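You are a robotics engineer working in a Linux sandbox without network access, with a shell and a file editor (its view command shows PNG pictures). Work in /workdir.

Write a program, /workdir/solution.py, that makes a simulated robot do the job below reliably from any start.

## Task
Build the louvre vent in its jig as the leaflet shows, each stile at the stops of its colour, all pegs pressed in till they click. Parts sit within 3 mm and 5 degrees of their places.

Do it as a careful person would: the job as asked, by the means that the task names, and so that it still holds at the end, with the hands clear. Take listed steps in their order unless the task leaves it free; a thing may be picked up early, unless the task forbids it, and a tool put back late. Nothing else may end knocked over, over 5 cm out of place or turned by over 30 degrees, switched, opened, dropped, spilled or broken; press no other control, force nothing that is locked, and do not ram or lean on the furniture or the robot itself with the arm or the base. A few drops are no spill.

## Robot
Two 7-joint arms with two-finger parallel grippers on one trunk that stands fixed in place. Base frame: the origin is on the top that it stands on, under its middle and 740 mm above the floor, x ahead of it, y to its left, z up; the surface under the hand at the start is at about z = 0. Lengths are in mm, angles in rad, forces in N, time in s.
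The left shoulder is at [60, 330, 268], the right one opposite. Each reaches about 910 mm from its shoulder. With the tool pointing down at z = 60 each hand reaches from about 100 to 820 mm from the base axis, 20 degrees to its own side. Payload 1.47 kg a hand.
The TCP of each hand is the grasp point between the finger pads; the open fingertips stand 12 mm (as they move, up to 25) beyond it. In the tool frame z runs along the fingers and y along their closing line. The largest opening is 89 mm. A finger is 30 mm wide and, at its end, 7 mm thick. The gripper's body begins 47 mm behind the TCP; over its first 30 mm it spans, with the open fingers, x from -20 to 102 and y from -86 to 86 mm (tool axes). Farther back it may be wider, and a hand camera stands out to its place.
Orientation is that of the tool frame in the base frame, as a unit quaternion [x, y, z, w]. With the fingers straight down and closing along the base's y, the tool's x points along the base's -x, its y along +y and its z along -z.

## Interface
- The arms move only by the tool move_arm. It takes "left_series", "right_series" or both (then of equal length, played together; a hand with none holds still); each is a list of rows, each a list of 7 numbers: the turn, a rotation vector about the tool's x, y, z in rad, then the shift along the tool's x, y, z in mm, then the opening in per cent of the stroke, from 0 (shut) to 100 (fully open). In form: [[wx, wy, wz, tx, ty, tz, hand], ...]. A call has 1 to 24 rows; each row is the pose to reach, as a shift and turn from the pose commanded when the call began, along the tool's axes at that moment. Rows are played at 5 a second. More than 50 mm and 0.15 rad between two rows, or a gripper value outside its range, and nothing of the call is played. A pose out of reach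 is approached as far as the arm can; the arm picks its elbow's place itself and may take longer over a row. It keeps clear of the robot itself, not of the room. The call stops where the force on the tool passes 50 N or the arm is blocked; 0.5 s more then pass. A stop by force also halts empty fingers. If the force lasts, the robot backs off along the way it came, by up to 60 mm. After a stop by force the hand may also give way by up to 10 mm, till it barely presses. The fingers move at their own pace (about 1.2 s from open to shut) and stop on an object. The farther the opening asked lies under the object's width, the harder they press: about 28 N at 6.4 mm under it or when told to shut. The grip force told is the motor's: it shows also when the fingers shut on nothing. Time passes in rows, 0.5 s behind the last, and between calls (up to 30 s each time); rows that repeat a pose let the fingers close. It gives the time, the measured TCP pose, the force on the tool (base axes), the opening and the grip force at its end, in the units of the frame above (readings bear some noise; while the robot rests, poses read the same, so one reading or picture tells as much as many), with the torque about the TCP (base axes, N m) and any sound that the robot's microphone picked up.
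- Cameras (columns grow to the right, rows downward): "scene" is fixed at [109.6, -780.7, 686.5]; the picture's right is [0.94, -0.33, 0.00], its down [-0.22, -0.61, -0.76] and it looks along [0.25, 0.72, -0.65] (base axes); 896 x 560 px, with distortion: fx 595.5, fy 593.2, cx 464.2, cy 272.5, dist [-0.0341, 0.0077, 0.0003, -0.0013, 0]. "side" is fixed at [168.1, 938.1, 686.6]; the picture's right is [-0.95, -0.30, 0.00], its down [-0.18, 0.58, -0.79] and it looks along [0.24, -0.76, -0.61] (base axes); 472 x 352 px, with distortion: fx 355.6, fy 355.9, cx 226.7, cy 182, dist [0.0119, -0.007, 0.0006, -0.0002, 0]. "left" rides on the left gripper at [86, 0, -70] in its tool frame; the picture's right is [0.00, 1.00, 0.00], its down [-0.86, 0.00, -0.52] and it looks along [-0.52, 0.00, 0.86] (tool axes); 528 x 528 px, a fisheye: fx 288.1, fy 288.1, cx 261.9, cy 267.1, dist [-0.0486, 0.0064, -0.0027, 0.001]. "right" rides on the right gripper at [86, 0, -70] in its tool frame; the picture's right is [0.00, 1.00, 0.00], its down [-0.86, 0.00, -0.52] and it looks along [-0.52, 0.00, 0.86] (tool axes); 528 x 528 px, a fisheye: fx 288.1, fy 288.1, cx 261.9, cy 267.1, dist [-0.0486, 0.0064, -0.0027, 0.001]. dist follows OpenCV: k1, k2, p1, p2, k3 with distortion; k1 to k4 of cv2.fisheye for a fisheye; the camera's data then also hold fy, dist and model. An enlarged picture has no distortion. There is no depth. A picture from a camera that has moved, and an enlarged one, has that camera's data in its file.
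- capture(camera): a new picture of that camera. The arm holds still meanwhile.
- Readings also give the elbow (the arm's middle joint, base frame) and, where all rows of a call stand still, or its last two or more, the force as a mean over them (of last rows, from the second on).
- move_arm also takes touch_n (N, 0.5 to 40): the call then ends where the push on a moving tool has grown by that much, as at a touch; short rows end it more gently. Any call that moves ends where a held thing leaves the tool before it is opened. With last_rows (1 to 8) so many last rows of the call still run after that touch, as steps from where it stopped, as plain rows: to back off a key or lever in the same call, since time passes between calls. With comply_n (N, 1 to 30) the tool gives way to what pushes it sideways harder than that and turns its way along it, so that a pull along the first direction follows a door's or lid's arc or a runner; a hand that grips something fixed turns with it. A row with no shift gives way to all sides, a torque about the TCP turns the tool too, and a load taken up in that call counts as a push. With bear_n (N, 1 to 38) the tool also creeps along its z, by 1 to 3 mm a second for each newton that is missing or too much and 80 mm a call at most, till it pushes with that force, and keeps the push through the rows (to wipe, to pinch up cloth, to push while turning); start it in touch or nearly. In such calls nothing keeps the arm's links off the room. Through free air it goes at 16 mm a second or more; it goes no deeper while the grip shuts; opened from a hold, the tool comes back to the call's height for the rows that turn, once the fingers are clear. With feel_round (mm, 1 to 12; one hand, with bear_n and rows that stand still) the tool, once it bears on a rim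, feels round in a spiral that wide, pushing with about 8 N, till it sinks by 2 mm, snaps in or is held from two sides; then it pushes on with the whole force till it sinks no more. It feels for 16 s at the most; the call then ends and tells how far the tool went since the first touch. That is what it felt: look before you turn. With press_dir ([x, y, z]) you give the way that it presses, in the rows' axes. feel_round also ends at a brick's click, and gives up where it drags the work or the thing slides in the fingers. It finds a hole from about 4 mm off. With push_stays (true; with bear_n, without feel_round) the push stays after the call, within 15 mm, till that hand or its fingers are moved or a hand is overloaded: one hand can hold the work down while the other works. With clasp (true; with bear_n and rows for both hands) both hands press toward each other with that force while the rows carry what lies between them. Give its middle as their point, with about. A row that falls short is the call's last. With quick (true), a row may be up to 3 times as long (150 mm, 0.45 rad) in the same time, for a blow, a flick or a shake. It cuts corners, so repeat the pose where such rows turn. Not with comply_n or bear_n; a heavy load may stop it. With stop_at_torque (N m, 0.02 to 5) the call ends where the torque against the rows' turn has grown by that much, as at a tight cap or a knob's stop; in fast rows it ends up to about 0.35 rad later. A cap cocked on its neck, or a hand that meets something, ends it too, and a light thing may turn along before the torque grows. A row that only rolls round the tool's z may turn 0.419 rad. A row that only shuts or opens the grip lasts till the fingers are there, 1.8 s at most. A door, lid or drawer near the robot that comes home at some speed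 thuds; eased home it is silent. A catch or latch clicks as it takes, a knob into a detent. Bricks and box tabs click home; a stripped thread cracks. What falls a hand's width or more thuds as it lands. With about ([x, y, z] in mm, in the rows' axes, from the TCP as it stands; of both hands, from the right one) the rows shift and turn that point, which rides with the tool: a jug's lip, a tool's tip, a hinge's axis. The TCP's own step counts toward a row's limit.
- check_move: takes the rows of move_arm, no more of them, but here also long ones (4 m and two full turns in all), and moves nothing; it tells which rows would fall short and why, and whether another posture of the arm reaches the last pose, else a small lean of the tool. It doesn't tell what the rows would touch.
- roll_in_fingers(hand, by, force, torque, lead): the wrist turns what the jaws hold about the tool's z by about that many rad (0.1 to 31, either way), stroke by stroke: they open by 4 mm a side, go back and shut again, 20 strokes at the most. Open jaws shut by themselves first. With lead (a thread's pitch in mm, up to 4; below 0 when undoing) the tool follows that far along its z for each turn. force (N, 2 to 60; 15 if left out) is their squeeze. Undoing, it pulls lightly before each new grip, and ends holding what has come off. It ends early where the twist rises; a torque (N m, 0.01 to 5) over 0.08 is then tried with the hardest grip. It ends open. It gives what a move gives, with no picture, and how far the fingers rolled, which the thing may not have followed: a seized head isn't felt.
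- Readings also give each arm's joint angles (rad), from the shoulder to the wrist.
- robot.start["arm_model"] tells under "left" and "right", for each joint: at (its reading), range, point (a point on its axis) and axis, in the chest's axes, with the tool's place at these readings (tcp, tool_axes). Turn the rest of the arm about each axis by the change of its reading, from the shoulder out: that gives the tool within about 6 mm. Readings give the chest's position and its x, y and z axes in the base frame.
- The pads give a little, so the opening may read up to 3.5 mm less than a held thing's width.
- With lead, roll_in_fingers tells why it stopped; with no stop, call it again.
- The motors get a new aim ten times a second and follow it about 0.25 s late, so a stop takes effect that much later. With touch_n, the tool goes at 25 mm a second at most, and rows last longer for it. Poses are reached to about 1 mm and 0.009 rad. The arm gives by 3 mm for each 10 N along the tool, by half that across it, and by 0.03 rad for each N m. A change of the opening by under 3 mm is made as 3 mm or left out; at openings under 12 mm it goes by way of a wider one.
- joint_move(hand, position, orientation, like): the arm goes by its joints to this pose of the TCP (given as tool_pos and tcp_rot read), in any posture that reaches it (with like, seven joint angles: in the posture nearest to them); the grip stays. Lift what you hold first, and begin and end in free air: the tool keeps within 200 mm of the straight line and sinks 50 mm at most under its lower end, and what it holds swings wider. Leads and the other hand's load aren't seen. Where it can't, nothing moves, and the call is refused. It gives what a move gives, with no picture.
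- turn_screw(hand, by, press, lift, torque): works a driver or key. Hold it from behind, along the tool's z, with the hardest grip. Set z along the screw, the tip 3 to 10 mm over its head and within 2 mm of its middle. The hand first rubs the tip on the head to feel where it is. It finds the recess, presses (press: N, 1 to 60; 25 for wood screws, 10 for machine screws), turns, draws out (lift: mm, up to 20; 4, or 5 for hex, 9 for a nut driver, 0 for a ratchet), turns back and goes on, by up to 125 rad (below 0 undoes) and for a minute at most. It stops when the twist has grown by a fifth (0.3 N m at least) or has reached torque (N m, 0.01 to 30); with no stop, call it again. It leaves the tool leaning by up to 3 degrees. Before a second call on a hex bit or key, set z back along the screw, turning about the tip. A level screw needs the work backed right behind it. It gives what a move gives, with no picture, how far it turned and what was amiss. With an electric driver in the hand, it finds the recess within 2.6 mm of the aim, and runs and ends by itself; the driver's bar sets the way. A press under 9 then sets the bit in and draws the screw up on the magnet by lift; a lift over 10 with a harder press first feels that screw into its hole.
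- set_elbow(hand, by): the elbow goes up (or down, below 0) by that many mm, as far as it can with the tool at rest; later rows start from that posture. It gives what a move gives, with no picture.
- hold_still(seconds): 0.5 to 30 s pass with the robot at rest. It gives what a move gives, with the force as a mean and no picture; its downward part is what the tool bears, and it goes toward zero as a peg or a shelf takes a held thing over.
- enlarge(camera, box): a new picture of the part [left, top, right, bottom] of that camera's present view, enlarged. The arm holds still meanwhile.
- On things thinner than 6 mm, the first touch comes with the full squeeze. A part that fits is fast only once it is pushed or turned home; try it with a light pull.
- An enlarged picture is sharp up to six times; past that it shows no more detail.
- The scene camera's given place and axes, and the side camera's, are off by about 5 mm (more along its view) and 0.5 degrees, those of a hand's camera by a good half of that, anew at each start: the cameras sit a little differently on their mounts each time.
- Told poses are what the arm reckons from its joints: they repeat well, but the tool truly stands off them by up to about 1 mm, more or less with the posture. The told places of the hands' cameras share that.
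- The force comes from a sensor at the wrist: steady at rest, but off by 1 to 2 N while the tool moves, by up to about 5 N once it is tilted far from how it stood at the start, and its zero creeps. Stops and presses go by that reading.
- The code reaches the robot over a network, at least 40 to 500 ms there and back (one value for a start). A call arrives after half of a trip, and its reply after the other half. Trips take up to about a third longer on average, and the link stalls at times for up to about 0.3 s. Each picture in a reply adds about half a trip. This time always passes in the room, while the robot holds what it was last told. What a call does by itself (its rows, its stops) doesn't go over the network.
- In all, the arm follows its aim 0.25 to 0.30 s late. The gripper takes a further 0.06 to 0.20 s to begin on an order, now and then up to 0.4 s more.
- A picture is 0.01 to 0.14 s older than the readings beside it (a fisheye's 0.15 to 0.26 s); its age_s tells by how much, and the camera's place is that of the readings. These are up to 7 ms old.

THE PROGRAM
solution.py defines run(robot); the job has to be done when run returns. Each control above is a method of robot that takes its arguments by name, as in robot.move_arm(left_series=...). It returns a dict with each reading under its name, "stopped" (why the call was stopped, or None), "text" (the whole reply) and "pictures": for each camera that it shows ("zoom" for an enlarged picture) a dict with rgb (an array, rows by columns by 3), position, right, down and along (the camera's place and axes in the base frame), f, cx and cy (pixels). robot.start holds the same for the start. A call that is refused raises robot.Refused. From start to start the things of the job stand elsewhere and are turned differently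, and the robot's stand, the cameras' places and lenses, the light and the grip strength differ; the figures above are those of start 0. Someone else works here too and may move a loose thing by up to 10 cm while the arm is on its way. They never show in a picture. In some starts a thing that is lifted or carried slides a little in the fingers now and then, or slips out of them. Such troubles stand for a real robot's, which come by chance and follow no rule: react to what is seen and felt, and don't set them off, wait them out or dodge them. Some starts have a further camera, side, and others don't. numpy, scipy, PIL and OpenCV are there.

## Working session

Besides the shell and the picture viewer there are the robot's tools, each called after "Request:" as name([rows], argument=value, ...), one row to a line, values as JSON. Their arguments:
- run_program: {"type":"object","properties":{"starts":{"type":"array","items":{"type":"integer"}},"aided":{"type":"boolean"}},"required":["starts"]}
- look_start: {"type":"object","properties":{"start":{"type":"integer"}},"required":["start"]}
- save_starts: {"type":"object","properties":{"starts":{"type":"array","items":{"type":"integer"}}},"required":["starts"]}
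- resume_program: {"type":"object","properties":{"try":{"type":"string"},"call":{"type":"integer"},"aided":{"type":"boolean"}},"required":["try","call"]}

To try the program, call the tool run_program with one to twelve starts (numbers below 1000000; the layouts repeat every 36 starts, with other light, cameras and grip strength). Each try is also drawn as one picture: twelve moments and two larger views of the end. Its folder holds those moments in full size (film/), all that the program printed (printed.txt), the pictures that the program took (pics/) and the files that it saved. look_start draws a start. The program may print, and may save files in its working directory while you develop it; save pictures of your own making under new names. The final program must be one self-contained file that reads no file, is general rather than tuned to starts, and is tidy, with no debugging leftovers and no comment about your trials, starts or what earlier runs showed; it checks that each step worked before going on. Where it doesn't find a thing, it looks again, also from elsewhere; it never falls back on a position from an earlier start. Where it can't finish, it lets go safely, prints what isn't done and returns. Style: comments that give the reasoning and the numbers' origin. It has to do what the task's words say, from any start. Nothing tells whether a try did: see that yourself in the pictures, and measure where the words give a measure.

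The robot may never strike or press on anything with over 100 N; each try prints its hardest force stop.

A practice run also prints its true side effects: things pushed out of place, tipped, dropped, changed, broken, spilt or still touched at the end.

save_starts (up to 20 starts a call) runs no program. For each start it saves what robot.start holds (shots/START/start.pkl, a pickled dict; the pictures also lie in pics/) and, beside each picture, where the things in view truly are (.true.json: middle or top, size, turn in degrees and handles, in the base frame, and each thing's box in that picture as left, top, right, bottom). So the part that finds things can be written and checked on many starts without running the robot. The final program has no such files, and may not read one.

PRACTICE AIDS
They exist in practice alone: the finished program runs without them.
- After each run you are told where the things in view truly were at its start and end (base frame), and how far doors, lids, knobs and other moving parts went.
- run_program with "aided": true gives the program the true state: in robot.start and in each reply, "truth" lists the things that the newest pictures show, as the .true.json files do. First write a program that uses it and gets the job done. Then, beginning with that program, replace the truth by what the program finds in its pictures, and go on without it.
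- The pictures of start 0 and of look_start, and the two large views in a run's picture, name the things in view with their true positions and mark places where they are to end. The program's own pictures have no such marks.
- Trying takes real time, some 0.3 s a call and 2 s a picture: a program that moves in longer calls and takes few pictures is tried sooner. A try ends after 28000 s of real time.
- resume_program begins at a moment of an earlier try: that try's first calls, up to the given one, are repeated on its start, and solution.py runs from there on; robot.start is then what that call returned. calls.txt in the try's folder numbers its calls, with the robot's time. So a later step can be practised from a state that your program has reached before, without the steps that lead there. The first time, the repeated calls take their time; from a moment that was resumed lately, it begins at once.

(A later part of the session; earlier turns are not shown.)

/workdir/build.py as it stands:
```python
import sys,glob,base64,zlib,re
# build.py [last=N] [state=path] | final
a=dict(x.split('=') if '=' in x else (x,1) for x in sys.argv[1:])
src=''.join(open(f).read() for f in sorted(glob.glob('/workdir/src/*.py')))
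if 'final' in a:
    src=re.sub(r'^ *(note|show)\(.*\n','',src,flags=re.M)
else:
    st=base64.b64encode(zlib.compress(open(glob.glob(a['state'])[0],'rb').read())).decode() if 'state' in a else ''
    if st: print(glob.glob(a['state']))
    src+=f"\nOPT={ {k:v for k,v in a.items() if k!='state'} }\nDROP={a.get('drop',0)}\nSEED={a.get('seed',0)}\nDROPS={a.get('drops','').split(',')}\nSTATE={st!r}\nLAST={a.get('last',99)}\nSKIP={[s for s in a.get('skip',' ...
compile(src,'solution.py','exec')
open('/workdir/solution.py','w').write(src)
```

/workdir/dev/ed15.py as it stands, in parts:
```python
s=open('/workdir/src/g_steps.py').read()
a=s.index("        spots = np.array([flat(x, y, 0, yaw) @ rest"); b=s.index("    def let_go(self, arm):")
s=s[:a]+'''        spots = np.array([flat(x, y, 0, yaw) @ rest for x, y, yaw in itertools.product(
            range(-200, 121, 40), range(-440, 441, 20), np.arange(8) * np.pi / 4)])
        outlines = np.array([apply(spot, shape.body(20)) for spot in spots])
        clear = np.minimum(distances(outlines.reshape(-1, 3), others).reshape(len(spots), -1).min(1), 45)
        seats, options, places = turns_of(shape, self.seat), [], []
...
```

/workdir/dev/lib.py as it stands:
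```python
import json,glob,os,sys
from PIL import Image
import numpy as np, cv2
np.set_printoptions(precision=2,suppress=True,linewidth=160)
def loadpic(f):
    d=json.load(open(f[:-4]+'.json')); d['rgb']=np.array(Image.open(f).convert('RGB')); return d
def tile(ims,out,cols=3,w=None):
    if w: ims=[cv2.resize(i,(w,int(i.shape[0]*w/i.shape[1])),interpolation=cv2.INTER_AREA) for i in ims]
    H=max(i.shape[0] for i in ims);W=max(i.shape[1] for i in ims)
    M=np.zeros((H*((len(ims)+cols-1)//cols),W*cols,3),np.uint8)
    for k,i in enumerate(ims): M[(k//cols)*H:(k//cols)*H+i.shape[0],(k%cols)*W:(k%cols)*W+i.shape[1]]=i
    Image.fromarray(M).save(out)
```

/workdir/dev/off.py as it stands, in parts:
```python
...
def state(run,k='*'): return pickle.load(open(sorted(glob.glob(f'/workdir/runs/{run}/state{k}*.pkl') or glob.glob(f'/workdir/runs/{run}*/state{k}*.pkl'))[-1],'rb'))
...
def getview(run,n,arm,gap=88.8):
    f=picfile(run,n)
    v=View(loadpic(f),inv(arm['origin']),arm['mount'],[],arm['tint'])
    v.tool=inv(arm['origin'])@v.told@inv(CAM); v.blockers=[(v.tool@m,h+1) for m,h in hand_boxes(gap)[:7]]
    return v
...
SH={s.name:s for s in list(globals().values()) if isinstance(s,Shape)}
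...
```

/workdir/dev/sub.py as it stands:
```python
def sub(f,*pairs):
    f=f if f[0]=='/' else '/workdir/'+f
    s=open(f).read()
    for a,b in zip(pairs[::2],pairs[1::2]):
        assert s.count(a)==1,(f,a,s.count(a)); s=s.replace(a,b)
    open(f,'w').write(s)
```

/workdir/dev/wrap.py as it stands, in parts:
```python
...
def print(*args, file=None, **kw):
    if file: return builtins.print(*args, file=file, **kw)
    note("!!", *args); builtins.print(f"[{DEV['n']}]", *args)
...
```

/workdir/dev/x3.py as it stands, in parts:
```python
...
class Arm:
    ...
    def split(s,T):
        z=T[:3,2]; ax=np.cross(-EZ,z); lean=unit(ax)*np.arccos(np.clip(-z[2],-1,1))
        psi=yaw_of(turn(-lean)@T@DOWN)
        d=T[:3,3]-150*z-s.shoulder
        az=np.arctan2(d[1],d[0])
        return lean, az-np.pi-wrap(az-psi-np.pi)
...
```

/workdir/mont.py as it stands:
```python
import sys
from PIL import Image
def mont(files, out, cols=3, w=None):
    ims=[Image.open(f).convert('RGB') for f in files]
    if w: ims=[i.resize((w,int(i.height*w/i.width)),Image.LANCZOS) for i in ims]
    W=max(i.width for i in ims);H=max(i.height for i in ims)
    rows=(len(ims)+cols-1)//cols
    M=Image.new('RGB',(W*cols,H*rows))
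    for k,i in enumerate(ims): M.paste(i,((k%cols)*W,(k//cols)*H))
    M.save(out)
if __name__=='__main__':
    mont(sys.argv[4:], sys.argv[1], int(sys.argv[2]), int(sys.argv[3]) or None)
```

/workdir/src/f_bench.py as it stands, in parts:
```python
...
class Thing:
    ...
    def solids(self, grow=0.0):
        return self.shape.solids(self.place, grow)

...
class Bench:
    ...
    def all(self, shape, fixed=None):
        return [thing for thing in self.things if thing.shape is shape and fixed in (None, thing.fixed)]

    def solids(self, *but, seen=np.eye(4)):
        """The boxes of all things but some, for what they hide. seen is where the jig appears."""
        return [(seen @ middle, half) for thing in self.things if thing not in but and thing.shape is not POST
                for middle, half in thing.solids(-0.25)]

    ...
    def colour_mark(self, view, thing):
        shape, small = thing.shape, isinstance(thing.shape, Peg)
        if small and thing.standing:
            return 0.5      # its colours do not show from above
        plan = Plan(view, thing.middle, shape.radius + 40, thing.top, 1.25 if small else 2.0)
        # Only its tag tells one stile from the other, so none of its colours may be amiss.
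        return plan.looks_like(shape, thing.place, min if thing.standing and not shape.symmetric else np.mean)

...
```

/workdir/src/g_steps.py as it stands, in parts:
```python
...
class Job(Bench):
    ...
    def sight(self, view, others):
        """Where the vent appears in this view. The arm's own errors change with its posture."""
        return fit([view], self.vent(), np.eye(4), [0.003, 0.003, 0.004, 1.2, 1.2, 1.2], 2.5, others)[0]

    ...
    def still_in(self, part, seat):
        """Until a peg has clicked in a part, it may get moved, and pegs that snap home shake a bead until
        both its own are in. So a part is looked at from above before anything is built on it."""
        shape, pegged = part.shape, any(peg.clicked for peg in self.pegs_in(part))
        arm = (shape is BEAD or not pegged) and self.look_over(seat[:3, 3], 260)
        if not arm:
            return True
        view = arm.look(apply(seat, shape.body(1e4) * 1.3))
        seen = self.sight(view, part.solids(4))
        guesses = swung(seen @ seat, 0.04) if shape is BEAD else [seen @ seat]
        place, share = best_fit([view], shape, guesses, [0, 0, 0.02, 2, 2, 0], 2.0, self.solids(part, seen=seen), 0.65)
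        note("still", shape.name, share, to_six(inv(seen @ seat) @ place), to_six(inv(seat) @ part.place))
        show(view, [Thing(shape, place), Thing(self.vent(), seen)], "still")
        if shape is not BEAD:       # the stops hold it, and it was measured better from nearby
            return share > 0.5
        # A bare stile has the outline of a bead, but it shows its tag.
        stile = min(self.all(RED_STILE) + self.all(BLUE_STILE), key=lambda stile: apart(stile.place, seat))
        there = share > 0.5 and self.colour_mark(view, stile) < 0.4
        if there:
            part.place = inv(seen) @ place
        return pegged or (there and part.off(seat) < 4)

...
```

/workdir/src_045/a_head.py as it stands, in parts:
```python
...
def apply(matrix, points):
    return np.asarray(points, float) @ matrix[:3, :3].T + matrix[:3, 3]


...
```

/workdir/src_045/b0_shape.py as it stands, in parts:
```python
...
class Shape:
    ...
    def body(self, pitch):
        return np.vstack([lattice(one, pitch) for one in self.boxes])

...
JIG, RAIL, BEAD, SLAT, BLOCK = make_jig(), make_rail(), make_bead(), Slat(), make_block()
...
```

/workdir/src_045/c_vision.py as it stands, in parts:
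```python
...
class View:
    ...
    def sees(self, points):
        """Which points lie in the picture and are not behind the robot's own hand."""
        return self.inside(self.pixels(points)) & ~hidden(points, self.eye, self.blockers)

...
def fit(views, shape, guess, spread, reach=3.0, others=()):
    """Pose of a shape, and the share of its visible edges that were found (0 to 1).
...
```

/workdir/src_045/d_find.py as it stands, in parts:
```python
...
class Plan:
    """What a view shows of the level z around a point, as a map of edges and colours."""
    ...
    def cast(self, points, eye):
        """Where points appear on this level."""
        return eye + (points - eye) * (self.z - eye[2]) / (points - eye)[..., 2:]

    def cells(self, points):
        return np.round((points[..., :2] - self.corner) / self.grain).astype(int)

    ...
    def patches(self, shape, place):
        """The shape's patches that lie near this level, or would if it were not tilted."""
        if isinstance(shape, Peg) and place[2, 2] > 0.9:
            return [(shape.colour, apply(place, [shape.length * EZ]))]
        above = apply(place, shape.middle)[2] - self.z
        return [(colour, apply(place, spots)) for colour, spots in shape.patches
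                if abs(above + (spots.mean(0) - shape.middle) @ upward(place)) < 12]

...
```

```bash
cd /workdir && cat dev/off.py dev/s2.py | cut -c1-220; cat src/d_find.py | sed -n 1,142p
```

```text
# offline helpers: load the sources, views with a run's calibration
import sys; sys.path.insert(0,'/workdir/dev')
from lib import *
import pickle
def note(*a): print(*a)
def show(*a): pass
for _f in sorted(glob.glob('/workdir/src/*.py')): exec(compile(open(_f).read(),_f,'exec'))
CAM=pose((86,0,-70),np.array([[0,1,0],[-0.8558,0,-0.5173],[-0.5173,0,0.8558]]).T)
def state(run,k='*'): return pickle.load(open(sorted(glob.glob(f'/workdir/runs/{run}/state{k}*.pkl') or glob.glob(f'/workdir/runs/{run}*/state{k}*.pkl'))[-1],'rb'))
def picfile(run,n):
    d=sorted(glob.glob(f'/workdir/runs/{run}*'))[0]
    if not os.path.exists(d+'/log.txt'): return glob.glob(f'{d}/pics/{n:03d}_*.png')[0]
    ns=[int(l.split()[0]) for l in open(d+'/log.txt') if l.split()[1] in ('capture','enlarge')]
    fs=sorted(glob.glob(d+'/pics/*.png'),key=lambda f:int(os.path.basename(f).split('_')[0]))
    return fs[len(fs)-len(ns):][ns.index(n)]
def getview(run,n,arm,gap=88.8):
    f=picfile(run,n)
    v=View(loadpic(f),inv(arm['origin']),arm['mount'],[],arm['tint'])
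    v.tool=inv(arm['origin'])@v.told@inv(CAM); v.blockers=[(v.tool@m,h+1) for m,h in hand_boxes(gap)[:7]]
    return v
def overlay(view,items,s=2,others=()):
    im=cv2.resize(view.rgb.astype(np.uint8),None,fx=s,fy=s,interpolation=cv2.INTER_CUBIC)
    for shape,place in items:
        _,px,*_=drawn_edges(view,shape,place,others)
        for u in px: cv2.circle(im,tuple(np.round(((u+0.5)*s-0.5)*16).astype(int)),14,(0,255,0),-1,cv2.LINE_AA,4)
    return im
import re
SH={s.name:s for s in list(globals().values()) if isinstance(s,Shape)}
def p6(t):
    v=np.array([float(x) for x in re.findall(r'-?\d+\.?\d*(?:e-?\d+)?',t)][:6]); v[:3]=np.radians(v[:3]); return from_six(v)
def f6(m): a=to_six(m); return f"<{np.degrees(a[:3]).round(1)} {a[3:].round(1)}>"
def events(run):
    d=sorted(glob.glob(f'/workdir/runs/{run}*'))[0]; st=state(run); arms={a['side']:a for a in st['arms']}
    for l in open(d+'/notes.txt'):
        m=re.match(r'\[(\d+)\] (\w+) (.*)',l)
        if not m: continue
        n,kind,rest=int(m[1]),m[2],m[3]
        if kind=='take': grip=p6(rest); wd=[float(x) for x in re.findall(r'\d+\.?\d*',rest[rest.index('>'):].replace('float64',''))]
        if kind=='confirm':
            m=re.match(r'(.*) (left|right) ',rest); shape,side=SH[m[1]],m[2]
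        if kind in('confirm','held'): yield n,kind,shape,arms[side],grip,wd,rest
from off import *
class B(Job):
    def __init__(s): s.things=[]
def job_of(st):
    j=B()
    for name,d in st['things']:
        t=Thing(SH[name],None); vars(t).update(d); j.things.append(t)
    return j
R=[]
for d in sorted(glob.glob('/workdir/runs/04[03]_start*')):
    run=os.path.basename(d)
    for k in (23,25,27,29):
        try: st=state(run,str(k))
        except IndexError: continue
        j=job_of(st); arms={a['side']:a for a in st['arms']}
        n=next((int(m[1]) for l in open(d+'/notes.txt') if (m:=re.match(r'\[(\d+)\] bead ',l)) and int(m[1])>st['n']),None)
        if n is None: continue
        side=next(l for l in open(d+'/log.txt') if l.startswith(f'{n} ')).split("'")[3]
        v=getview(run,n,arms[side])
        stile=(j.all(RED_STILE)+j.all(BLUE_STILE))[k>25]
        plan=Plan(v,stile.middle,170,stile.top,2.0)
        marks=[]
        for colour,spots in plan.patches(stile.shape,stile.place)[:1]:
            i,jj=plan.cells(plan.cast(spots,plan.eye)).T; marks.append(plan.colours[colour][i,jj].mean())
        rails=[]
        for r in j.all(RAIL):
            p,sh=fit([v],RAIL,r.place,[0,0,0.02,2,2,0],2.0,j.solids(r)); rails.append(round(sh,2))
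        R.append((round(j.colour_mark(v,stile),2),round(marks[0],2),run,k,rails))
R.sort(reverse=True)
for r in R[:10]: print(*r)
print(len(R), np.percentile([x for r in R for x in r[4]],[0,2,10,50]))

# ---------------------------------------------------------------------------------------------
# Finding: a picture is laid flat at the height of a part's top, and searched for that top
# ---------------------------------------------------------------------------------------------

def bench_tint(rgb):
    """A first guess at the bench's colour in a picture from above it: the darker third of the middle."""
    pixels = np.asarray(rgb, float)[40:280, 100:430].reshape(-1, 3)
    return np.median(pixels[pixels.sum(1) <= np.percentile(pixels.sum(1), 35)], axis=0)


def ramp(values, zero, one):
    return np.clip((values - zero) / (one - zero), 0, 1)


def upward(place):
    """Which of a thing's own axes, with its sign, is nearest to pointing up."""
    k = np.abs(place[2, :3]).argmax()
    return np.eye(3)[k] * np.sign(place[2, k])


class Plan:
    """What a view shows of the level z around a point, as a map of edges and colours."""

    BEARINGS = 12

    def __init__(self, view, centre, radius, z, grain):
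        self.z, self.grain, self.eye, self.centre = z, grain, view.eye, np.array([*centre[:2], 0.0])
        ticks = np.arange(-radius, radius, grain)
        self.corner = np.array(centre[:2], float) - radius
        x, y = np.meshgrid(ticks + centre[0], ticks + centre[1], indexing="ij")
        points = np.stack([x, y, 0 * x + z], -1)
        self.seen = view.sees(points)
        fine = view.focal[0] * grain / max(view.eye[2] - z, 50)      # picture pixels to a cell
        self.rgb = view.sample(cv2.GaussianBlur(view.rgb, (0, 0), max(0.4 * fine, 0.3)), view.pixels(points))
        self.colours = self.colour_maps(view.tint)

    def colour_maps(self, tint):
        """How well each cell has each colour. Ratios to the bench's take out the camera's cast."""
        red, green, blue = np.moveaxis(np.log((cv2.GaussianBlur(self.rgb, (0, 0), 0.8) + 2) / tint), -1, 0)
        warm, yellow, light = red - green, green - blue, (red + green + blue) / 3

        def disc(size):
            return cv2.getStructuringElement(cv2.MORPH_ELLIPSE, (int(size / self.grain) | 1,) * 2)

        floor = np.percentile(light[self.seen], 20) if self.seen.any() else 0
        # The bench's own brightness near each cell: a mean over the cells that are about as dark.
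        bench = (self.seen & (np.abs(light - floor) < 0.35)).astype(np.float32)
        total, weight = (cv2.GaussianBlur(values, (0, 0), 20 / self.grain) for values in (light * bench, bench))
        shade = (total + 0.01 * floor) / (weight + 0.01) - light
        maps = {
            "red": ramp(warm, 0.4, 0.6),
            "blue": ramp(yellow, -0.25, -0.45),
            "brown": ramp(warm, 0.09, 0.17) * ramp(warm, 0.6, 0.45) * ramp(yellow, 0.0, 0.08),
            "tan": ramp(warm, 0.13, 0.07) * ramp(yellow, -0.02, 0.05) * ramp(light - floor, 0.2, 0.45),
            "pale": ramp(warm, 0.3, 0.22) * ramp(yellow, 0.04, 0.13) * ramp(light - floor, 0.4, 0.7),
            "white": ramp(yellow, 0.06, 0.0) * ramp(yellow, -0.4, -0.3) * ramp(light - floor, 0.3, 0.6),
            "bench": ramp(light - floor, 0.45, 0.3),
            "dark": ramp(cv2.morphologyEx(light, cv2.MORPH_BLACKHAT, disc(16)), 0.1, 0.3),
            # A black peg has a highlight along its middle, so its flanks and shadow count for it.
            "black": cv2.dilate(ramp(shade, 0.03, 0.2) * ramp(warm, 0.2, 0.1) * ramp(yellow, -0.45, -0.3), disc(12)),
        }
        return {name: (values * self.seen).astype(np.float32) for name, values in maps.items()}

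    def edge_maps(self):
        """For each bearing of an edge's normal, how strong such an edge is in or next to a cell."""
        log = cv2.GaussianBlur(np.log(self.rgb + 25), (0, 0), 0.8)
        dx, dy = np.gradient(log, axis=(0, 1))
        xx, xy, yy = (dx * dx).sum(-1), (dx * dy).sum(-1), (dy * dy).sum(-1)
        inner = ndimage.binary_erosion(self.seen, iterations=3)
        maps = []
        for angle in np.arange(self.BEARINGS) * np.pi / self.BEARINGS:
            power = np.maximum((xx - yy) * np.cos(2 * angle) + 2 * xy * np.sin(2 * angle), 0)
            strength = (power / (power + 0.06 ** 2) * inner).astype(np.float32)
            maps.append(cv2.GaussianBlur(cv2.dilate(strength, np.ones((2, 2))), (0, 0), 0.8))
        return maps

    def cast(self, points, eye):
        """Where points appear on this level."""
        return eye + (points - eye) * (self.z - eye[2]) / (points - eye)[..., 2:]

    def cells(self, points):
        return np.round((points[..., :2] - self.corner) / self.grain).astype(int)

    def outline(self, shape, place):
        """The shape's edges near this level, as the eye would see them in the middle of the plan:
        where they fall on the level, and the bearings of their normals."""
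        points, tangents = shape.edges(apply(inv(place), self.eye - self.centre))
        ends = apply(place, np.array([points, points + tangents]))
        ends = ends[:, (np.abs(ends[0, :, 2] - self.z) < 9.5) & (np.abs(ends[1, :, 2] - ends[0, :, 2]) < 0.8)]
        points, ahead = self.cast(ends[:, ::max(1, ends.shape[1] // 70)], self.eye - self.centre)
        normals = np.arctan2(*(ahead - points).T[1::-1]) + np.pi / 2
        return points, np.round(normals / np.pi * self.BEARINGS).astype(int) % self.BEARINGS

    def patches(self, shape, place):
        """The shape's patches that lie near this level, or would if it were not tilted."""
        if isinstance(shape, Peg) and place[2, 2] > 0.9:
            return [(shape.colour, apply(place, [shape.length * EZ]))]
        above = apply(place, shape.middle)[2] - self.z
        return [(colour, apply(place, spots)) for colour, spots in shape.patches
                if abs(above + (spots.mean(0) - shape.middle) @ upward(place)) < 12]

    def search(self, shape, rest, yaw_step):
        """Places of a shape that lies as in the pose rest but for x, y and yaw, the likeliest first."""
        patches = [(colour, spots[::1 + len(spots) // 8]) for colour, spots in self.patches(shape, rest)]
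        size, pad = len(self.seen), int((shape.radius + 40) / self.grain)
        edges = [np.pad(values, pad) for values in self.edge_maps()]
        colours = {colour: np.pad(self.colours[colour], pad) for colour, _ in patches}

        def mean_over(maps, spots):
            total = np.zeros((size, size), np.float32)
            for values, (i, j) in zip(maps, np.round(spots[:, :2] / self.grain).astype(int) + pad):
                total += values[i:i + size, j:j + size]
            return total / max(len(spots), 1)

        best, best_yaw = np.zeros((size, size), np.float32), np.zeros((size, size))
        upright = shape.symmetric and abs(rest[2, 2]) > 0.9
        for yaw in np.arange(0, 2 * np.pi if not upright else yaw_step if isinstance(shape, Peg) else np.pi, yaw_step):
            spin = turn(EZ, yaw)
            points, bearings = self.outline(shape, spin @ rest)
            score = mean_over([edges[k] for k in bearings], points)
            score *= 0.1 + sum(mean_over(itertools.repeat(colours[colour]), apply(spin, spots))
                               for colour, spots in patches) / max(len(patches), 1)
            best_yaw[score > best] = yaw
            best = np.maximum(best, score)
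        body = shape.body(2.0)
        while best.max() > 0.12:
            i, j = np.unravel_index(best.argmax(), best.shape)
            place = flat(*(self.corner + self.grain * np.array([i, j])), 0, best_yaw[i, j]) @ rest
            yield place
            for a, b in np.unique(np.vstack([self.cells(apply(place, body)), (i, j)]), axis=0):
                best[max(a - 2, 0):max(a + 3, 0), max(b - 2, 0):max(b + 3, 0)] = 0

    def looks_like(self, shape, place, over=min):
        """How well the patches that are in sight have their colours: the worst of them, 0 to 1."""
        patches, marks = self.patches(shape, place), []
        for colour, spots in patches:
            i, j = np.clip(self.cells(self.cast(spots, self.eye)), 0, len(self.seen) - 1).T
            if self.seen[i, j].mean() > 0.5:
                marks.append(self.colours[colour][i, j][self.seen[i, j]].mean())
        return over(marks) if len(marks) > 0.45 * len(patches) else 0.0
```

```bash
cd /workdir && python3 mont.py /tmp/m.png 3 480 runs/048_start21/o*_still.jpg && ls runs/048_start21/pics | head -8
```

```text
560_zoom.json
560_zoom.png
564_left.json
564_left.png
568_left.json
568_left.png
574_zoom.json
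574_zoom.png
```

View /tmp/m.png

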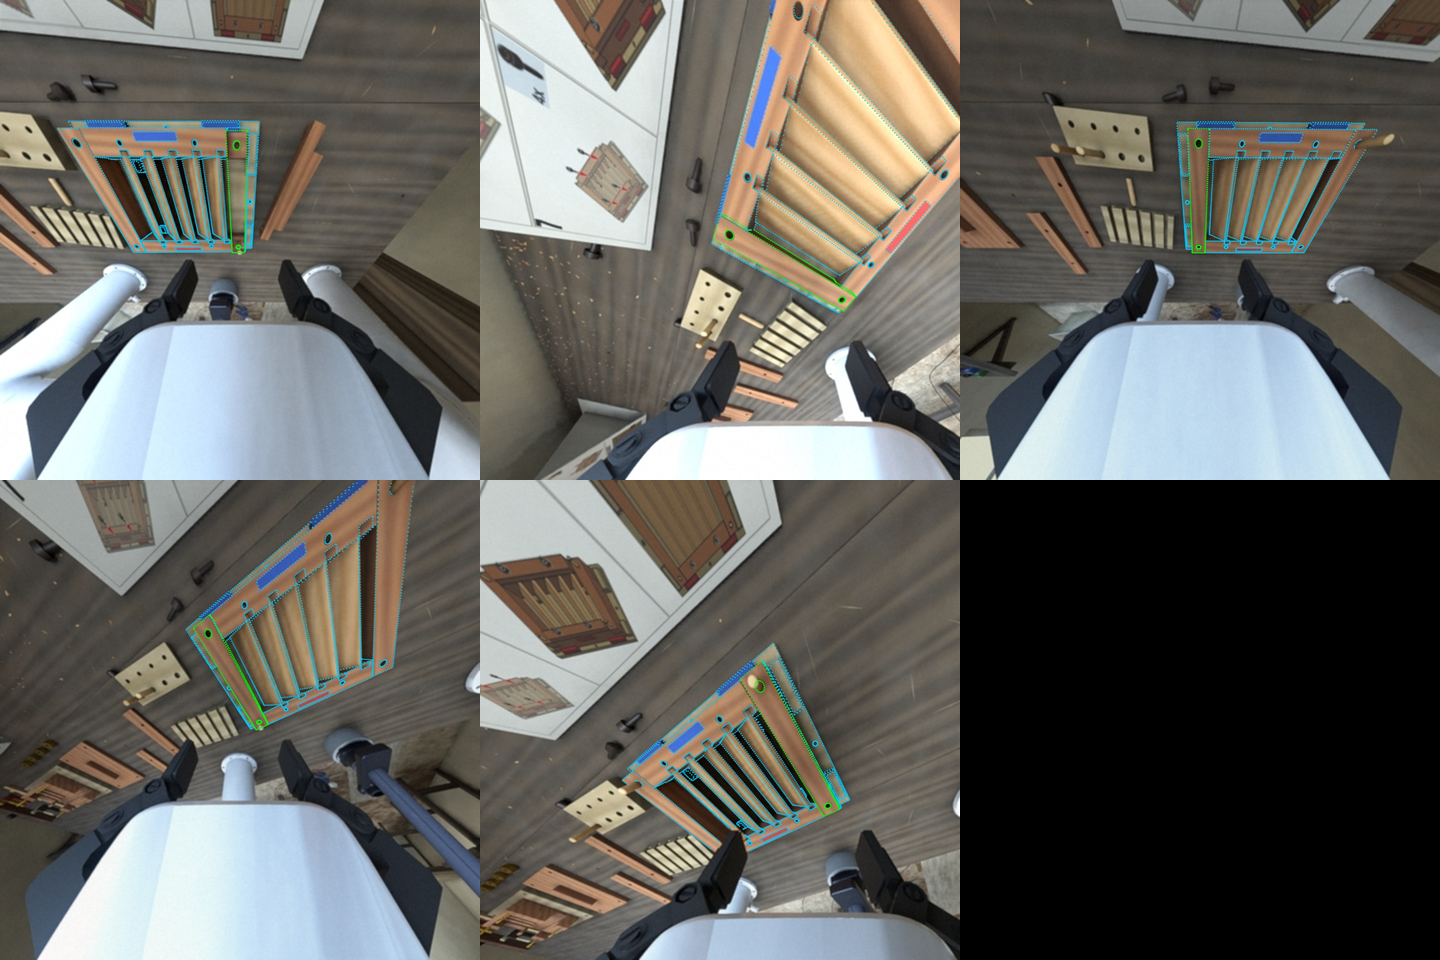

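```bash
cd /workdir/dev && cat > s3.py <<'E'
from off import *
class B(Job):
    def __init__(s): s.things=[]
def job_of(st):
    j=B()
    for name,d in st['things']:
        t=Thing(SH[name],None); vars(t).update(d); j.things.append(t)
    return j
def mark(j,v,r):
    seen=j.sight(v,r.solids(4))
    p,sh=fit([v],RAIL,seen@r.place,[0,0,0.02,2,2,0],2.0,j.solids(r,seen=seen))
    plan=Plan(v,r.middle,150,r.top,2.0); m=[]
    for colour,spots in plan.patches(RAIL,r.place):
        i,jj=plan.cells(plan.cast(spots,plan.eye)).T
        if colour=='brown' and plan.seen[i,jj].mean()>0.5: m.append(round(float(plan.colours[colour][i,jj][plan.seen[i,jj]].mean()),2))
    return round(sh,2), round(float(j.colour_mark(v,r)),2), m
def side_of(d,n): return next(l for l in open(d+'/log.txt') if l.startswith(f'{n} ')).split("'")[3]
for run,ns in (('048_start21',(449,569,580,638,663)),('047_start21',(449,))):
    d='/workdir/runs/'+run; st=state('048_start21','14'); j=job_of(st); arms={a['side']:a for a in st['arms']}
    for n in ns:
        v=getview(run,n,arms[side_of(d,n)])
        print(run,n,[mark(j,v,r) for r in j.all(RAIL)])
P=[];A=[]
for d in sorted(glob.glob('/workdir/runs/04[03]_start*')):
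    run=os.path.basename(d)
    try: st=state(run,'23')
    except IndexError: continue
    j=job_of(st); arms={a['side']:a for a in st['arms']}
    n=next((int(m[1]) for l in open(d+'/notes.txt') if (m:=re.match(r'\[(\d+)\] bead ',l)) and int(m[1])>st['n']),None)
    if n is None: continue
    v=getview(run,n,arms[side_of(d,n)])
    P+=[mark(j,v,r)[:2] for r in j.all(RAIL) if v.sees(apply(r.place,RAIL.body(1e4))).all()]
    # absent: the views of the empty jig and of the last slat
    st2=state(run,'11'); j2=job_of(st2)
    n=max(int(m[1]) for l in open(d+'/notes.txt') if (m:=re.match(r'\[(\d+)\] inspect slat',l)))
    v=getview(run,n,arms[side_of(d,n)])
    A+=[mark(j2,v,r)[:2] for r in j.all(RAIL) if v.sees(apply(r.place,RAIL.body(1e4))).mean()>0.8]
P,A=np.array(P),np.array(A)
print(len(P),np.percentile(P,[0,5,50],axis=0)); print(len(A),np.percentile(A,[50,95,100],axis=0))
E
python3 s3.py 2>&1 | tail -20
```

```text
048_start21 449 [(np.float64(0.4), 0.26, [0.29, 0.14]), (np.float64(0.83), 1.0, [1.0, 1.0])]
048_start21 569 [(np.float64(0.99), 0.0, []), (np.float64(0.71), 1.0, [1.0, 1.0])]
048_start21 580 [(np.float64(0.86), 1.0, [1.0, 1.0]), (np.float64(0.77), 1.0, [1.0, 1.0])]
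048_start21 638 [(np.float64(0.87), 1.0, [1.0, 1.0]), (np.float64(0.64), 0.77, [1.0, 1.0])]
048_start21 663 [(np.float64(0.78), 0.96, [1.0, 1.0]), (np.float64(0.87), 1.0, [1.0, 1.0])]
047_start21 449 [(np.float64(0.35), 0.27, [0.29, 0.14]), (np.float64(0.83), 1.0, [1.0, 1.0])]
36 [[0.68 0.53]
 [0.69 0.55]
 [0.8  0.88]]
48 [[0.35 0.15]
 [0.44 0.25]
 [0.5  0.34]]
```

```bash
cd /workdir/dev && sed -n 9,40p s1.py | cut -c1-200; timeout 500 python3 s1.py 2>&1 | tail -12 | cut -c1-200
```

```text
for d in sorted(glob.glob('/workdir/runs/04[03]_start*')):
    run=os.path.basename(d)
    st=state(run,'06'); j=job_of(st); n0=st['n']; n4=state(run,'04')['n']; n5=state(run,'05')['n']
    out=[run]
    stiles=j.all(RED_STILE)+j.all(BLUE_STILE)
    for lo,label in ((n0,'slat'),(n4,'none')):
        n,kind,shape,arm,grip,wd,rest=next(e for e in events(run) if e[0]>lo and e[1]=='held')
        v=getview(run,n,arm,wd[0])
        load=Thing(shape,v.tool@inv(grip))
        seen=j.sight(v,load.solids(0.5)) if label=='slat' else np.eye(4)
        for s in stiles[(label=='none'):]:
            others=load.solids(0.5)+j.solids(s,seen=seen)
            p,sh=fit([v],s.shape,seen@s.place,[0.001,0.001,0.01,1,1,0.2],1.5,others)
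            out+=[label,f'{sh:.2f}',len(drawn_edges(v,s.shape,p,others)[0])]
    print(*out)
043_start119 slat 0.00 1 slat 0.78 288 none 0.26 447
043_start127 slat 0.00 2 slat 0.78 292 none 0.38 393
043_start74 slat 0.00 6 slat 0.78 260 none 0.25 278
043_start76 slat 0.58 19 slat 0.79 283 none 0.37 305
043_start78 slat 0.00 2 slat 0.71 290 none 0.29 280
043_start81 slat 0.00 5 slat 0.76 276 none 0.27 297
043_start82 slat 0.55 18 slat 0.77 278 none 0.30 290
043_start85 slat 0.63 21 slat 0.77 271 none 0.34 276
043_start86 slat 0.00 10 slat 0.76 265 none 0.29 284
043_start87 slat 0.00 5 slat 0.72 280 none 0.29 299
043_start89 slat 0.65 16 slat 0.76 272 none 0.37 269
043_start90 slat 0.56 13 slat 0.70 295 none 0.26 299
```

```bash
cd /workdir && python3 - <<'E'
import sys; sys.path.insert(0,'dev')
from sub import sub
sub('src/g_steps.py',
'''            return share > 0.5
''','''            return share > 0.56     # half of its edges may be mimicked by what lies under and beside it
''')
E
python3 build.py 'state=runs/046_start21/state13*' tilt=4.5 last=21
```

```text
['runs/046_start21/state13_409.pkl']
```

Request:
resume_program(try="046_start21", call=409, aided=true)

```text
start 21: the program ran to its end; ended at 915 s after 302 calls; force stops 0; side effects: none; picture: runs/049_start21/film.png
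truly, at the start (base frame, mm): red-marked stile middle [355.0, -149.0, 20.0], turned -2.0 degrees; lapped rail middle [420.0, -289.0, 20.0], turned 100.0 degrees; cover bead middle [294.0, 465.0, 6.0], turned 0.0 degrees; blue-marked stile middle [325.0, -206.0, 20.0], turned 0.0 degrees; lapped rail middle [446.0, -379.0, 20.0], turned 79.0 degrees; cover bead middle [189.0, 564.0, 6.0], turned 2.0 degrees; louvre slat middle [262.0, 388.0, 30.0], turned 67.0 degrees; louvre slat middle [258.0, 359.0, 30.0], turned 67.0 degrees; louvre slat middle [253.0, 329.0, 30.0], turned 67.0 degrees; louvre slat middle [248.0, 300.0, 30.0], turned 67.0 degrees; louvre slat middle [244.0, 270.0, 30.0], turned 67.0 degrees; corner peg middle [399.0, 386.0, 35.0], turned -94.0 degrees; button peg middle [452.0, 408.0, 6.0], turned 127.0 degrees; corner peg middle [397.0, 352.0, 35.0], turned -94.0 degrees; button peg middle [603.0, 318.0, 6.0], turned -53.0 degrees; corner peg middle [394.0, 318.0, 35.0], turned -94.0 degrees
truly, at the end (base frame, mm): red-marked stile middle [224.0, 65.0, 32.0], turned -90.0 degrees; lapped rail middle [315.0, -52.0, 32.0], turned 90.0 degrees; cover bead middle [294.0, 465.0, 6.0], turned 0.0 degrees; blue-marked stile middle [406.0, 65.0, 32.0], turned -90.0 degrees; lapped rail middle [314.0, 182.0, 32.0], turned 90.0 degrees; cover bead middle [189.0, 564.0, 6.0], turned 2.0 degrees; louvre slat middle [314.0, -7.0, 33.0], turned 90.0 degrees; louvre slat middle [314.0, 29.0, 33.0], turned 90.0 degrees; louvre slat middle [316.0, 65.0, 33.0], turned 90.0 degrees; louvre slat middle [315.0, 101.0, 33.0], turned 90.0 degrees; louvre slat middle [315.0, 137.0, 33.0], turned 90.0 degrees; corner peg middle [371.0, 382.0, 19.0], turned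 -79.0 degrees; button peg middle [452.0, 408.0, 6.0], turned 127.0 degrees; corner peg middle [223.0, 182.0, 51.0], turned -121.0 degrees; button peg middle [603.0, 318.0, 6.0], turned -53.0 degrees; corner peg middle [406.0, -51.0, 54.0], turned -151.0 degrees
[542] corner peg: the corner peg does not go into its hole
[559] corner peg: the corner peg is not where it was seen
[578] corner peg: the corner peg is not where it was seen
[597] corner peg: the corner peg is not where it was seen
[616] corner peg: the corner peg is not where it was seen
[635] corner peg: the corner peg is not where it was seen
[654] corner peg: the corner peg is not where it was seen
[673] corner peg: the corner peg is not where it was seen
[692] corner peg: the corner peg is not where it was seen
[711] corner peg: the corner peg is not where it was seen
[711] Traceback (most recent call last):
  File "solution.py", line 2640, in run
    (job.attempt(name, step) if hasattr(job, 'attempt') else step())
     ~~~~~~~~~~~^^^^^^^^^^^^
  File "solution.py", line 2459, in attempt
    raise Stuck("it failed ten times")
<run_path>.Stuck: it failed ten times

[711] end 16 corner peg 376s cpu 45s
```

```bash
cd /workdir && grep -v "cand\|est take" runs/049_start21/notes.txt | cut -c1-150 | head -110; python3 mont.py /tmp/m.png 3 420 $(ls runs/049_start21/o05[3-7]*.jpg | head -6)
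```

```text
[409] ===== 13 corner peg 0s
[413] still rail 0.87 <[ 0.  0. -0.] [ 0.8  0.2 -0. ]> <[0.3 0.  0. ] [ 0.9 -0.4 -1.1]>
[413]       true-est still [-0.2  1.3  0.4]
[423] take <[-127.3  127.3    0. ] [-0.  -0.  67.9]> (np.float64(10.0), np.float64(20.0), 0, 0)
[428] confirm corner peg left 0.52 <[ 0.4 -0.  -0. ] [ 0.4  0.9 -1.4]>
[430] confirm corner peg left 0.65 <[ 0.5 -0.   0. ] [-0.2  0.1  1.4]>
[437] held 0.74 <[-0.7  0.5 -0. ] [-0.7 -0.3 -0.7]>
[437] holder 0.81 <[ 0.   0.  -0.1] [ 0.1 -0.2  0. ]>
[437] TILTED -4.50
[439] in 41.20 <[-0.2  0.1 -0. ] [ -1.1   0.5 -24.7]> [-0.3  1.  -1.7] [-0.21  0.5   0.  ]
[443] ===== 14 corner peg 53s
[447] still rail 0.76 <[-0.   0.   0.4] [0.2 0.5 0. ]> <[0.3 0.  0. ] [ 0.9 -0.4 -1.1]>
[447]       true-est still [0.5 1.1 0.4]
[449] take <[-127.3  127.3    0. ] [-0.  -0.  67.9]> (np.float64(10.0), np.float64(20.0), 0, 0)
[454] confirm corner peg left 0.54 <[ 0.7 -0.1 -0. ] [-0.   1.1 -1.9]>
[456] confirm corner peg left 0.54 <[-0.2 -0.  -0. ] [0.1 0.3 0. ]>
[463] held 0.69 <[-2.5 -0.6  0. ] [-0.5  1.7 -2.4]>
[463] holder 0.75 <[0.1 0.  0.4] [-0.6 -0.1  0.1]>
[463]       true-est held [ 2.8 -3.3  3.5]
[463] TILTED 4.50
[465] in 45.76 <[ 0.4 -0.   0.1] [  0.3   0.9 -28.2]> [-1.1  2.1  3.9] [-0.3   0.14  0.  ]
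[469]       true-est freed [0.1 2.  3. ]
[469] ===== 15 corner peg 93s
[474] still rail 0.75 <[ 0.  -0.  -0.2] [ 1.7 -0.5 -0. ]> <[  0.6  -0.2 180. ] [ 0.2  0.  -1.5]>
[474]       true-est still [-0.2  1.1 -1.3]
[476] take <[-127.3  127.3    0. ] [-0.  -0.  67.9]> (np.float64(10.0), np.float64(20.0), 0, 0)
[480] confirm corner peg left 0.53 <[ 0.4 -0.1 -0. ] [-0.5  0.9 -1.3]>
[482] confirm corner peg left 0.63 <[ 0.1 -0.1 -0. ] [0.6 0.5 0.8]>
[488] held 0.65 <[-0.2 -0.6 -0. ] [-0.5 -0.6  0.5]>
[488] holder 0.84 <[-0.  -0.   0.2] [-0.6 -0.2  0.1]>
[488]       true-est held [ 1.8  0.2 -0.4]
[488] TILTED -4.50
[490] in 40.71 <[-0.1  0.1  0.2] [ -0.    0.  -16.5]> [-0.4  1.2  0.2] [-0.05  0.18  0.  ]
[493] in 40.71 <[ 0.4  0.1 -0.3] [  0.7  -0.3 -13.6]> [-0.9  1.1  0.6] [ 1.7  -0.67  3.5 ]
[497] held 0.50 <[-1.   0.1 -0. ] [-0.4 -1.   3.1]>
[497] holder 0.86 <[-0. -0.  0.] [-1.1 -0.   0.1]>
[497]       true-est held [ 2.1  0.3 -3.3]
[499] in 37.29 <[-0.2  0.   0.2] [-0.4 -0.5 -9.6]> [-0.6  1.3  0.9] [-0.22  0.05  0.  ]
[503] held 0.65 <[ 6.9 -0.7 -0. ] [ 0.6  2.  -2.3]>
[503] holder 0.80 <[ 0.   0.  -0.3] [ 0.3  0.2 -0.2]>
[503]       true-est held [ 0.9  0.9 -0.4]
[505] in 40.86 <[-0.  -0.1 -0.1] [  0.2  -0.5 -27.1]> [-0.2  1.1 -2.3] [ 0.39 -0.09  0.  ]
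[509]       true-est freed [ 0.   0.3 -0.5]
[509] ===== 16 corner peg 173s
[513] still rail 0.66 <[-0.  -0.  -0.3] [-0.  -0.4 -0. ]> <[  0.6  -0.2 180. ] [ 0.2  0.  -1.5]>
[513]       true-est still [ 1.3  1.2 -1.5]
[515] take <[-127.3  127.3    0. ] [-0.  -0.  67.9]> (np.float64(10.0), np.float64(20.0), 0, 0)
[519] confirm corner peg left 0.46 <[ 0.1 -0.1  0. ] [-0.4  1.  -1.3]>
[521] confirm corner peg left 0.71 <[-2.5  0.1  0. ] [ 0.5 -1.5  0.1]>
[527] held 0.67 <[ 3.6 -0.6 -0. ] [-0.6  1.1  2.4]>
[527] holder 0.82 <[-0.   0.   0.5] [1.7 0.2 0.3]>
[527]       true-est held [ 1.   0.9 -1.3]
[527] TILTED 4.50
[529] in 38.96 <[ 0.1 -0.2 -0.2] [ 0.5 -0.1 -8.7]> [ 1.2  1.  -0.2] [ 0.03 -0.1   0.  ]
[533] held 0.65 <[-0.4  0.1  0. ] [-0.1 -0.3 -3.2]>
[533] holder 0.73 <[-0.   0.   0.3] [2.1 0.2 0.1]>
[533]       true-est held [-0.7  1.4  2. ]
[535] in 42.31 <[-0.4 -0.  -0.1] [  0.7  -0.5 -11.7]> [ 1.9  1.2 -0.3] [0.16 0.07 0.  ]
[539] held 0.68 <[-1.4  0.3 -0. ] [-0.4 -1.1 -0.1]>
[539] holder 0.73 <[-0.   0.   0.5] [2.1 0.2 0.1]>
[539]       true-est held [-0.6  2.2  1.9]
[541] in 42.93 <[-0.4 -0.1 -0. ] [  0.7  -1.1 -11.5]> [0.8 0.9 0.5] [ 0.2  -0.08  0.  ]
[542] !! corner peg: the corner peg does not go into its hole
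[553] still rail 0.70 <[-0.  -0.  -0.3] [-1.   0.2 -0. ]> <[  0.6  -0.2 180. ] [ 0.2  0.  -1.5]>
[553]       true-est still [ 1.   0.5 -2. ]
[555] take <[-155.9   90.     0. ] [ 0.  -0.  67.9]> (np.float64(10.0), np.float64(20.0), 0, 0)
[559] confirm corner peg left 0.19 <[-2.2 -0.6  0. ] [-0.  -1.9  0.6]>
[559] !! corner peg: the corner peg is not where it was seen
[564] still rail 0.77 <[-0. -0. -0.] [-0.9  0.  -0. ]> <[  0.6  -0.2 180. ] [ 0.2  0.  -1.5]>
[564]       true-est still [ 0.8  0.8 -1.6]
[573] hole -51.00 18 0.30 0.16
[573] hole -51.00 -18 0.29 0.11
[573] hole -17.00 18 0.28 0.09
[573] hole -17.00 -18 0.36 0.13
[573] hole 17.00 18 0.44 0.20
[573] hole 17.00 -18 0.46 0.09
[573] hole 51.00 18 0.49 0.35
[573] hole 51.00 -18 0.47 0.08
[575] take <[-155.9   90.     0. ] [ 0.  -0.  67.9]> (np.float64(10.0), np.float64(20.0), 0, 0)
[578] confirm corner peg left 0.22 <[ 3.  -2.  -0.2] [ 1.6 -0.3  0.7]>
[578] !! corner peg: the corner peg is not where it was seen
[583] still rail 0.74 <[-0. -0.  0.] [-1.  -0.5 -0. ]> <[  0.6  -0.2 180. ] [ 0.2  0.  -1.5]>
[583]       true-est still [ 0.9  1.  -2.3]
[592] hole -51.00 18 0.30 0.15
[592] hole -51.00 -18 0.28 0.11
[592] hole -17.00 18 0.28 0.09
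[592] hole -17.00 -18 0.38 0.11
[592] hole 17.00 18 0.45 0.11
[592] hole 17.00 -18 0.47 0.10
[592] hole 51.00 18 0.52 0.35
[592] hole 51.00 -18 0.46 0.12
[594] take <[-155.9   90.     0. ] [ 0.  -0.  67.9]> (np.float64(10.0), np.float64(20.0), 0, 0)
[597] confirm corner peg left 0.12 <[-1.6  1.5 -0. ] [-0.8  0.9 -0.2]>
[597] !! corner peg: the corner peg is not where it was seen
[602] still rail 0.77 <[-0. -0. -0.] [-0.8 -0.1 -0. ]> <[  0.6  -0.2 180. ] [ 0.2  0.  -1.5]>
[602]       true-est still [ 0.6  0.8 -1.7]
[611] hole -51.00 18 0.28 0.15
[611] hole -51.00 -18 0.26 0.12
[611] hole -17.00 18 0.26 0.11
[611] hole -17.00 -18 0.33 0.09
[611] hole 17.00 18 0.43 0.20
[611] hole 17.00 -18 0.44 0.10
[611] hole 51.00 18 0.48 0.37
[611] hole 51.00 -18 0.45 0.11
[613] take <[-155.9   90.     0. ] [ 0.  -0.  67.9]> (np.float64(10.0), np.float64(20.0), 0, 0)
[616] confirm corner peg left 0.23 <[ 0.4 -3.4 -0. ] [ 2.7 -2.9  1.4]>
[616] !! corner peg: the corner peg is not where it was seen
[621] still rail 0.76 <[ 0.  -0.  -0.1] [-0.9 -0.1 -0. ]> <[  0.6  -0.2 180. ] [ 0.2  0.  -1.5]>
[621]       true-est still [ 0.8  0.9 -1.6]
[630] hole -51.00 18 0.28 0.15
```

View /tmp/m.png

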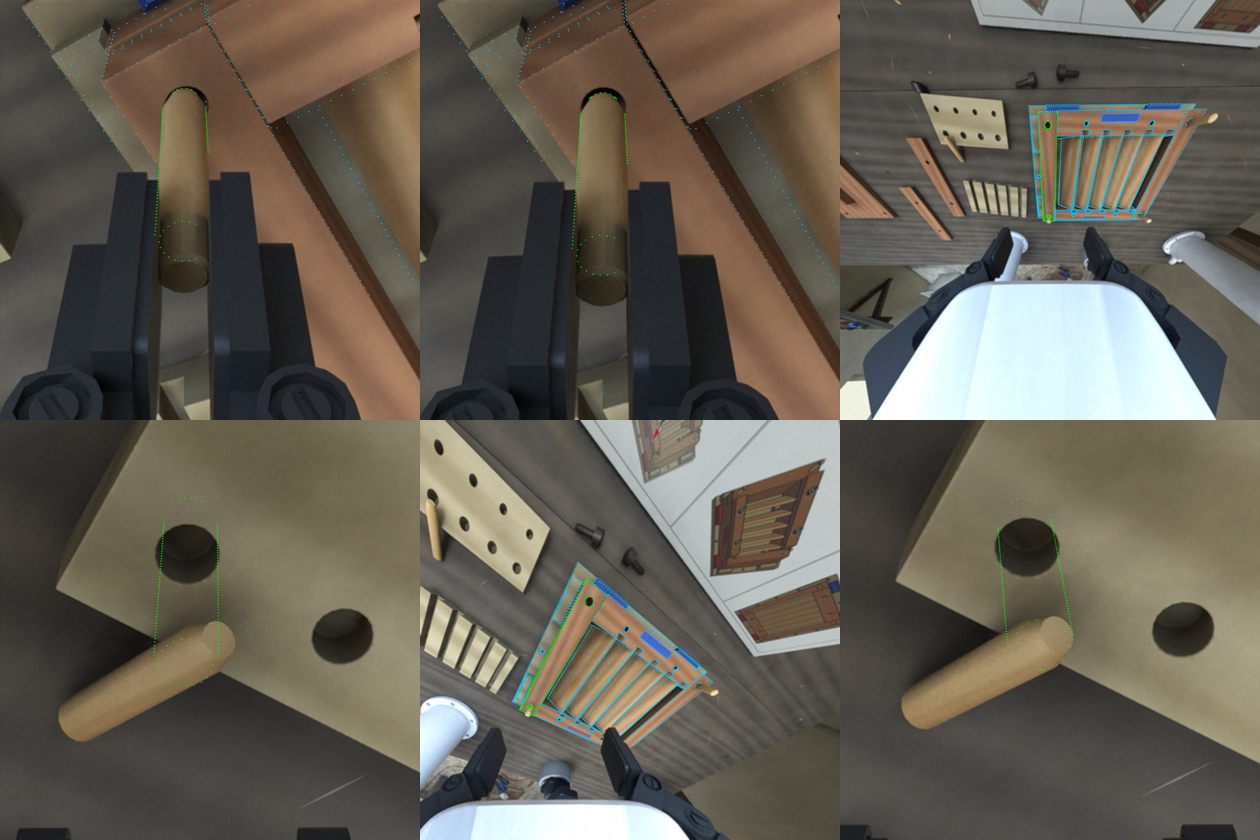

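```bash
cd /workdir && sed -n 95,181p src/c_vision.py; grep -h "\] hole .* 18 " runs/0[34]*_start*/notes.txt | awk '{print $5}' | sort -n | awk '{a[NR]=$1} END{print NR; for(i=1;i<=NR;i+=int(NR/30)) printf "%s ",a[i]; print ""}'
```

```text
    points, tangents = shape.edges(apply(inv(place), view.eye))
    world = apply(place, points)
    pixels = view.pixels(world)
    along = view.pixels(apply(place, points + 0.1 * tangents)) - pixels
    scale = view.focal[0] / np.linalg.norm(world - view.eye, axis=1)
    keep = (view.sees(world) & ~hidden(world, view.eye, others)
            & (np.linalg.norm(along, axis=1) > 0.03 * scale))
    return points[keep], pixels[keep], unit(along[keep]), scale[keep], np.abs(tangents[keep] @ shape.axis) > 0.9


def edge_marks(view, pixels, tangents, width):
    """How well an edge shows within about width pixels of each pixel, 0 to 1."""
    if not len(pixels):
        return np.zeros(0)
    _, offsets, strengths = edge_candidates(view, pixels, tangents, 2.5 * width.max())
    return (strengths * np.exp(-0.5 * (offsets / width[:, None]) ** 2)).max(1)


def share_of(marks, lengthwise):
    """A bar that has slid along itself still has its long edges, so its cross edges count as much."""
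    groups = [group for group in (marks[lengthwise], marks[~lengthwise]) if len(group) > 5]
    return np.mean([group.mean() for group in groups]) if groups else 0.0


def overshoot(view, shape, place, others):
    """1 where a face that should be plain is cut by a step: the thing ends short of its drawing."""
    pairs = apply(place, shape.plain)
    shown = (view.sees(pairs) & ~hidden(pairs, view.eye, [*others, *shape.solids(place, -0.25)])).all(1)
    if not shown.any():
        return 0.0
    ends = view.sample(view.log, view.pixels(pairs[shown])).mean(-1)
    return np.clip((np.abs(ends[:, 0] - ends[:, 1]).max() - 0.2) / 0.2, 0, 1)


def fit(views, shape, guess, spread, reach=3.0, others=()):
    """Pose of a shape, and the share of its visible edges that were found (0 to 1).

    spread is how far the pose may be off the guess (three turns and three shifts in the shape's
    axes), reach how far from the drawn edges to look (mm). The pull narrows round by round, so
    that a strong edge nearby draws the shape in at first, but does not bias the result.
    """
    spread = np.maximum(np.asarray(spread, float), 1e-6)
    steps = np.array([1e-4] * 3 + [1e-2] * 3)
    six = np.zeros(6)
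    for narrow in (1.0, 0.5, 0.2, 0.0):
        found, lengthwise = [], []
        for view in views:
            points, pixels, tangents, scale, along = drawn_edges(view, shape, guess @ from_six(six), others)
            if len(points):
                lengthwise.append(along)
                width = np.maximum(0.6 * reach * narrow * scale, 0.9)
                normals, offsets, strengths = edge_candidates(view, pixels, tangents, 2.5 * width.max())
                levels = (pixels * normals).sum(1)[:, None] + offsets
                found.append((view, points, normals, levels, strengths, width[:, None]))
        if sum(len(entry[1]) for entry in found) < 12:
            return guess, 0.0
        for _ in range(5):
            matrix, vector, marks = np.diag(spread ** -2.0), -six / spread ** 2, []
            places = [guess @ from_six(six + step) for step in (0 * six, *np.diag(steps))]
            for view, points, normals, levels, strengths, width in found:
                back = inv(view.frame)
                drawn = np.array([(view.project(apply(back @ place, points)) * normals).sum(1)
                                  for place in places])
                slopes = (drawn[1:] - drawn[0]).T / steps
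                misses = levels - drawn[0][:, None]
                pulls = strengths * np.exp(-0.5 * (misses / width) ** 2)
                miss = np.take_along_axis(misses, pulls.argmax(1)[:, None], 1)[:, 0]
                weight = pulls.max(1) / width[:, 0] ** 2
                matrix += slopes.T @ (slopes * weight[:, None])
                vector += slopes.T @ (miss * weight)
                marks.append(pulls.max(1))
            six = six + np.linalg.solve(matrix, vector)
    place, share = guess @ from_six(six), share_of(np.concatenate(marks), np.concatenate(lengthwise))
    return place, share * (1 - 0.4 * np.mean([overshoot(view, shape, place, others) for view in views]))


def best_fit(views, shape, guesses, spread, reach, others=(), enough=0.8):
    """The best fit from several guesses. The earlier ones are likelier, so a later one has to be
    clearly better, and is not even tried once a fit is good enough."""
    best = None
    for guess in guesses:
        result = fit(views, shape, guess, spread, reach, others)
        if best is None or result[1] > best[1] + 0.03:
            best = result
        if best[1] > enough:
            break
    return best
292
0.26 0.28 0.30 0.44 0.49 0.54 0.57 0.59 0.60 0.61 0.63 0.63 0.64 0.65 0.67 0.67 0.68 0.70 0.71 0.72 0.73 0.74 0.74 0.76 0.77 0.78 0.81 0.85 0.89 0.91 0.99 1.18 1.38 
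```

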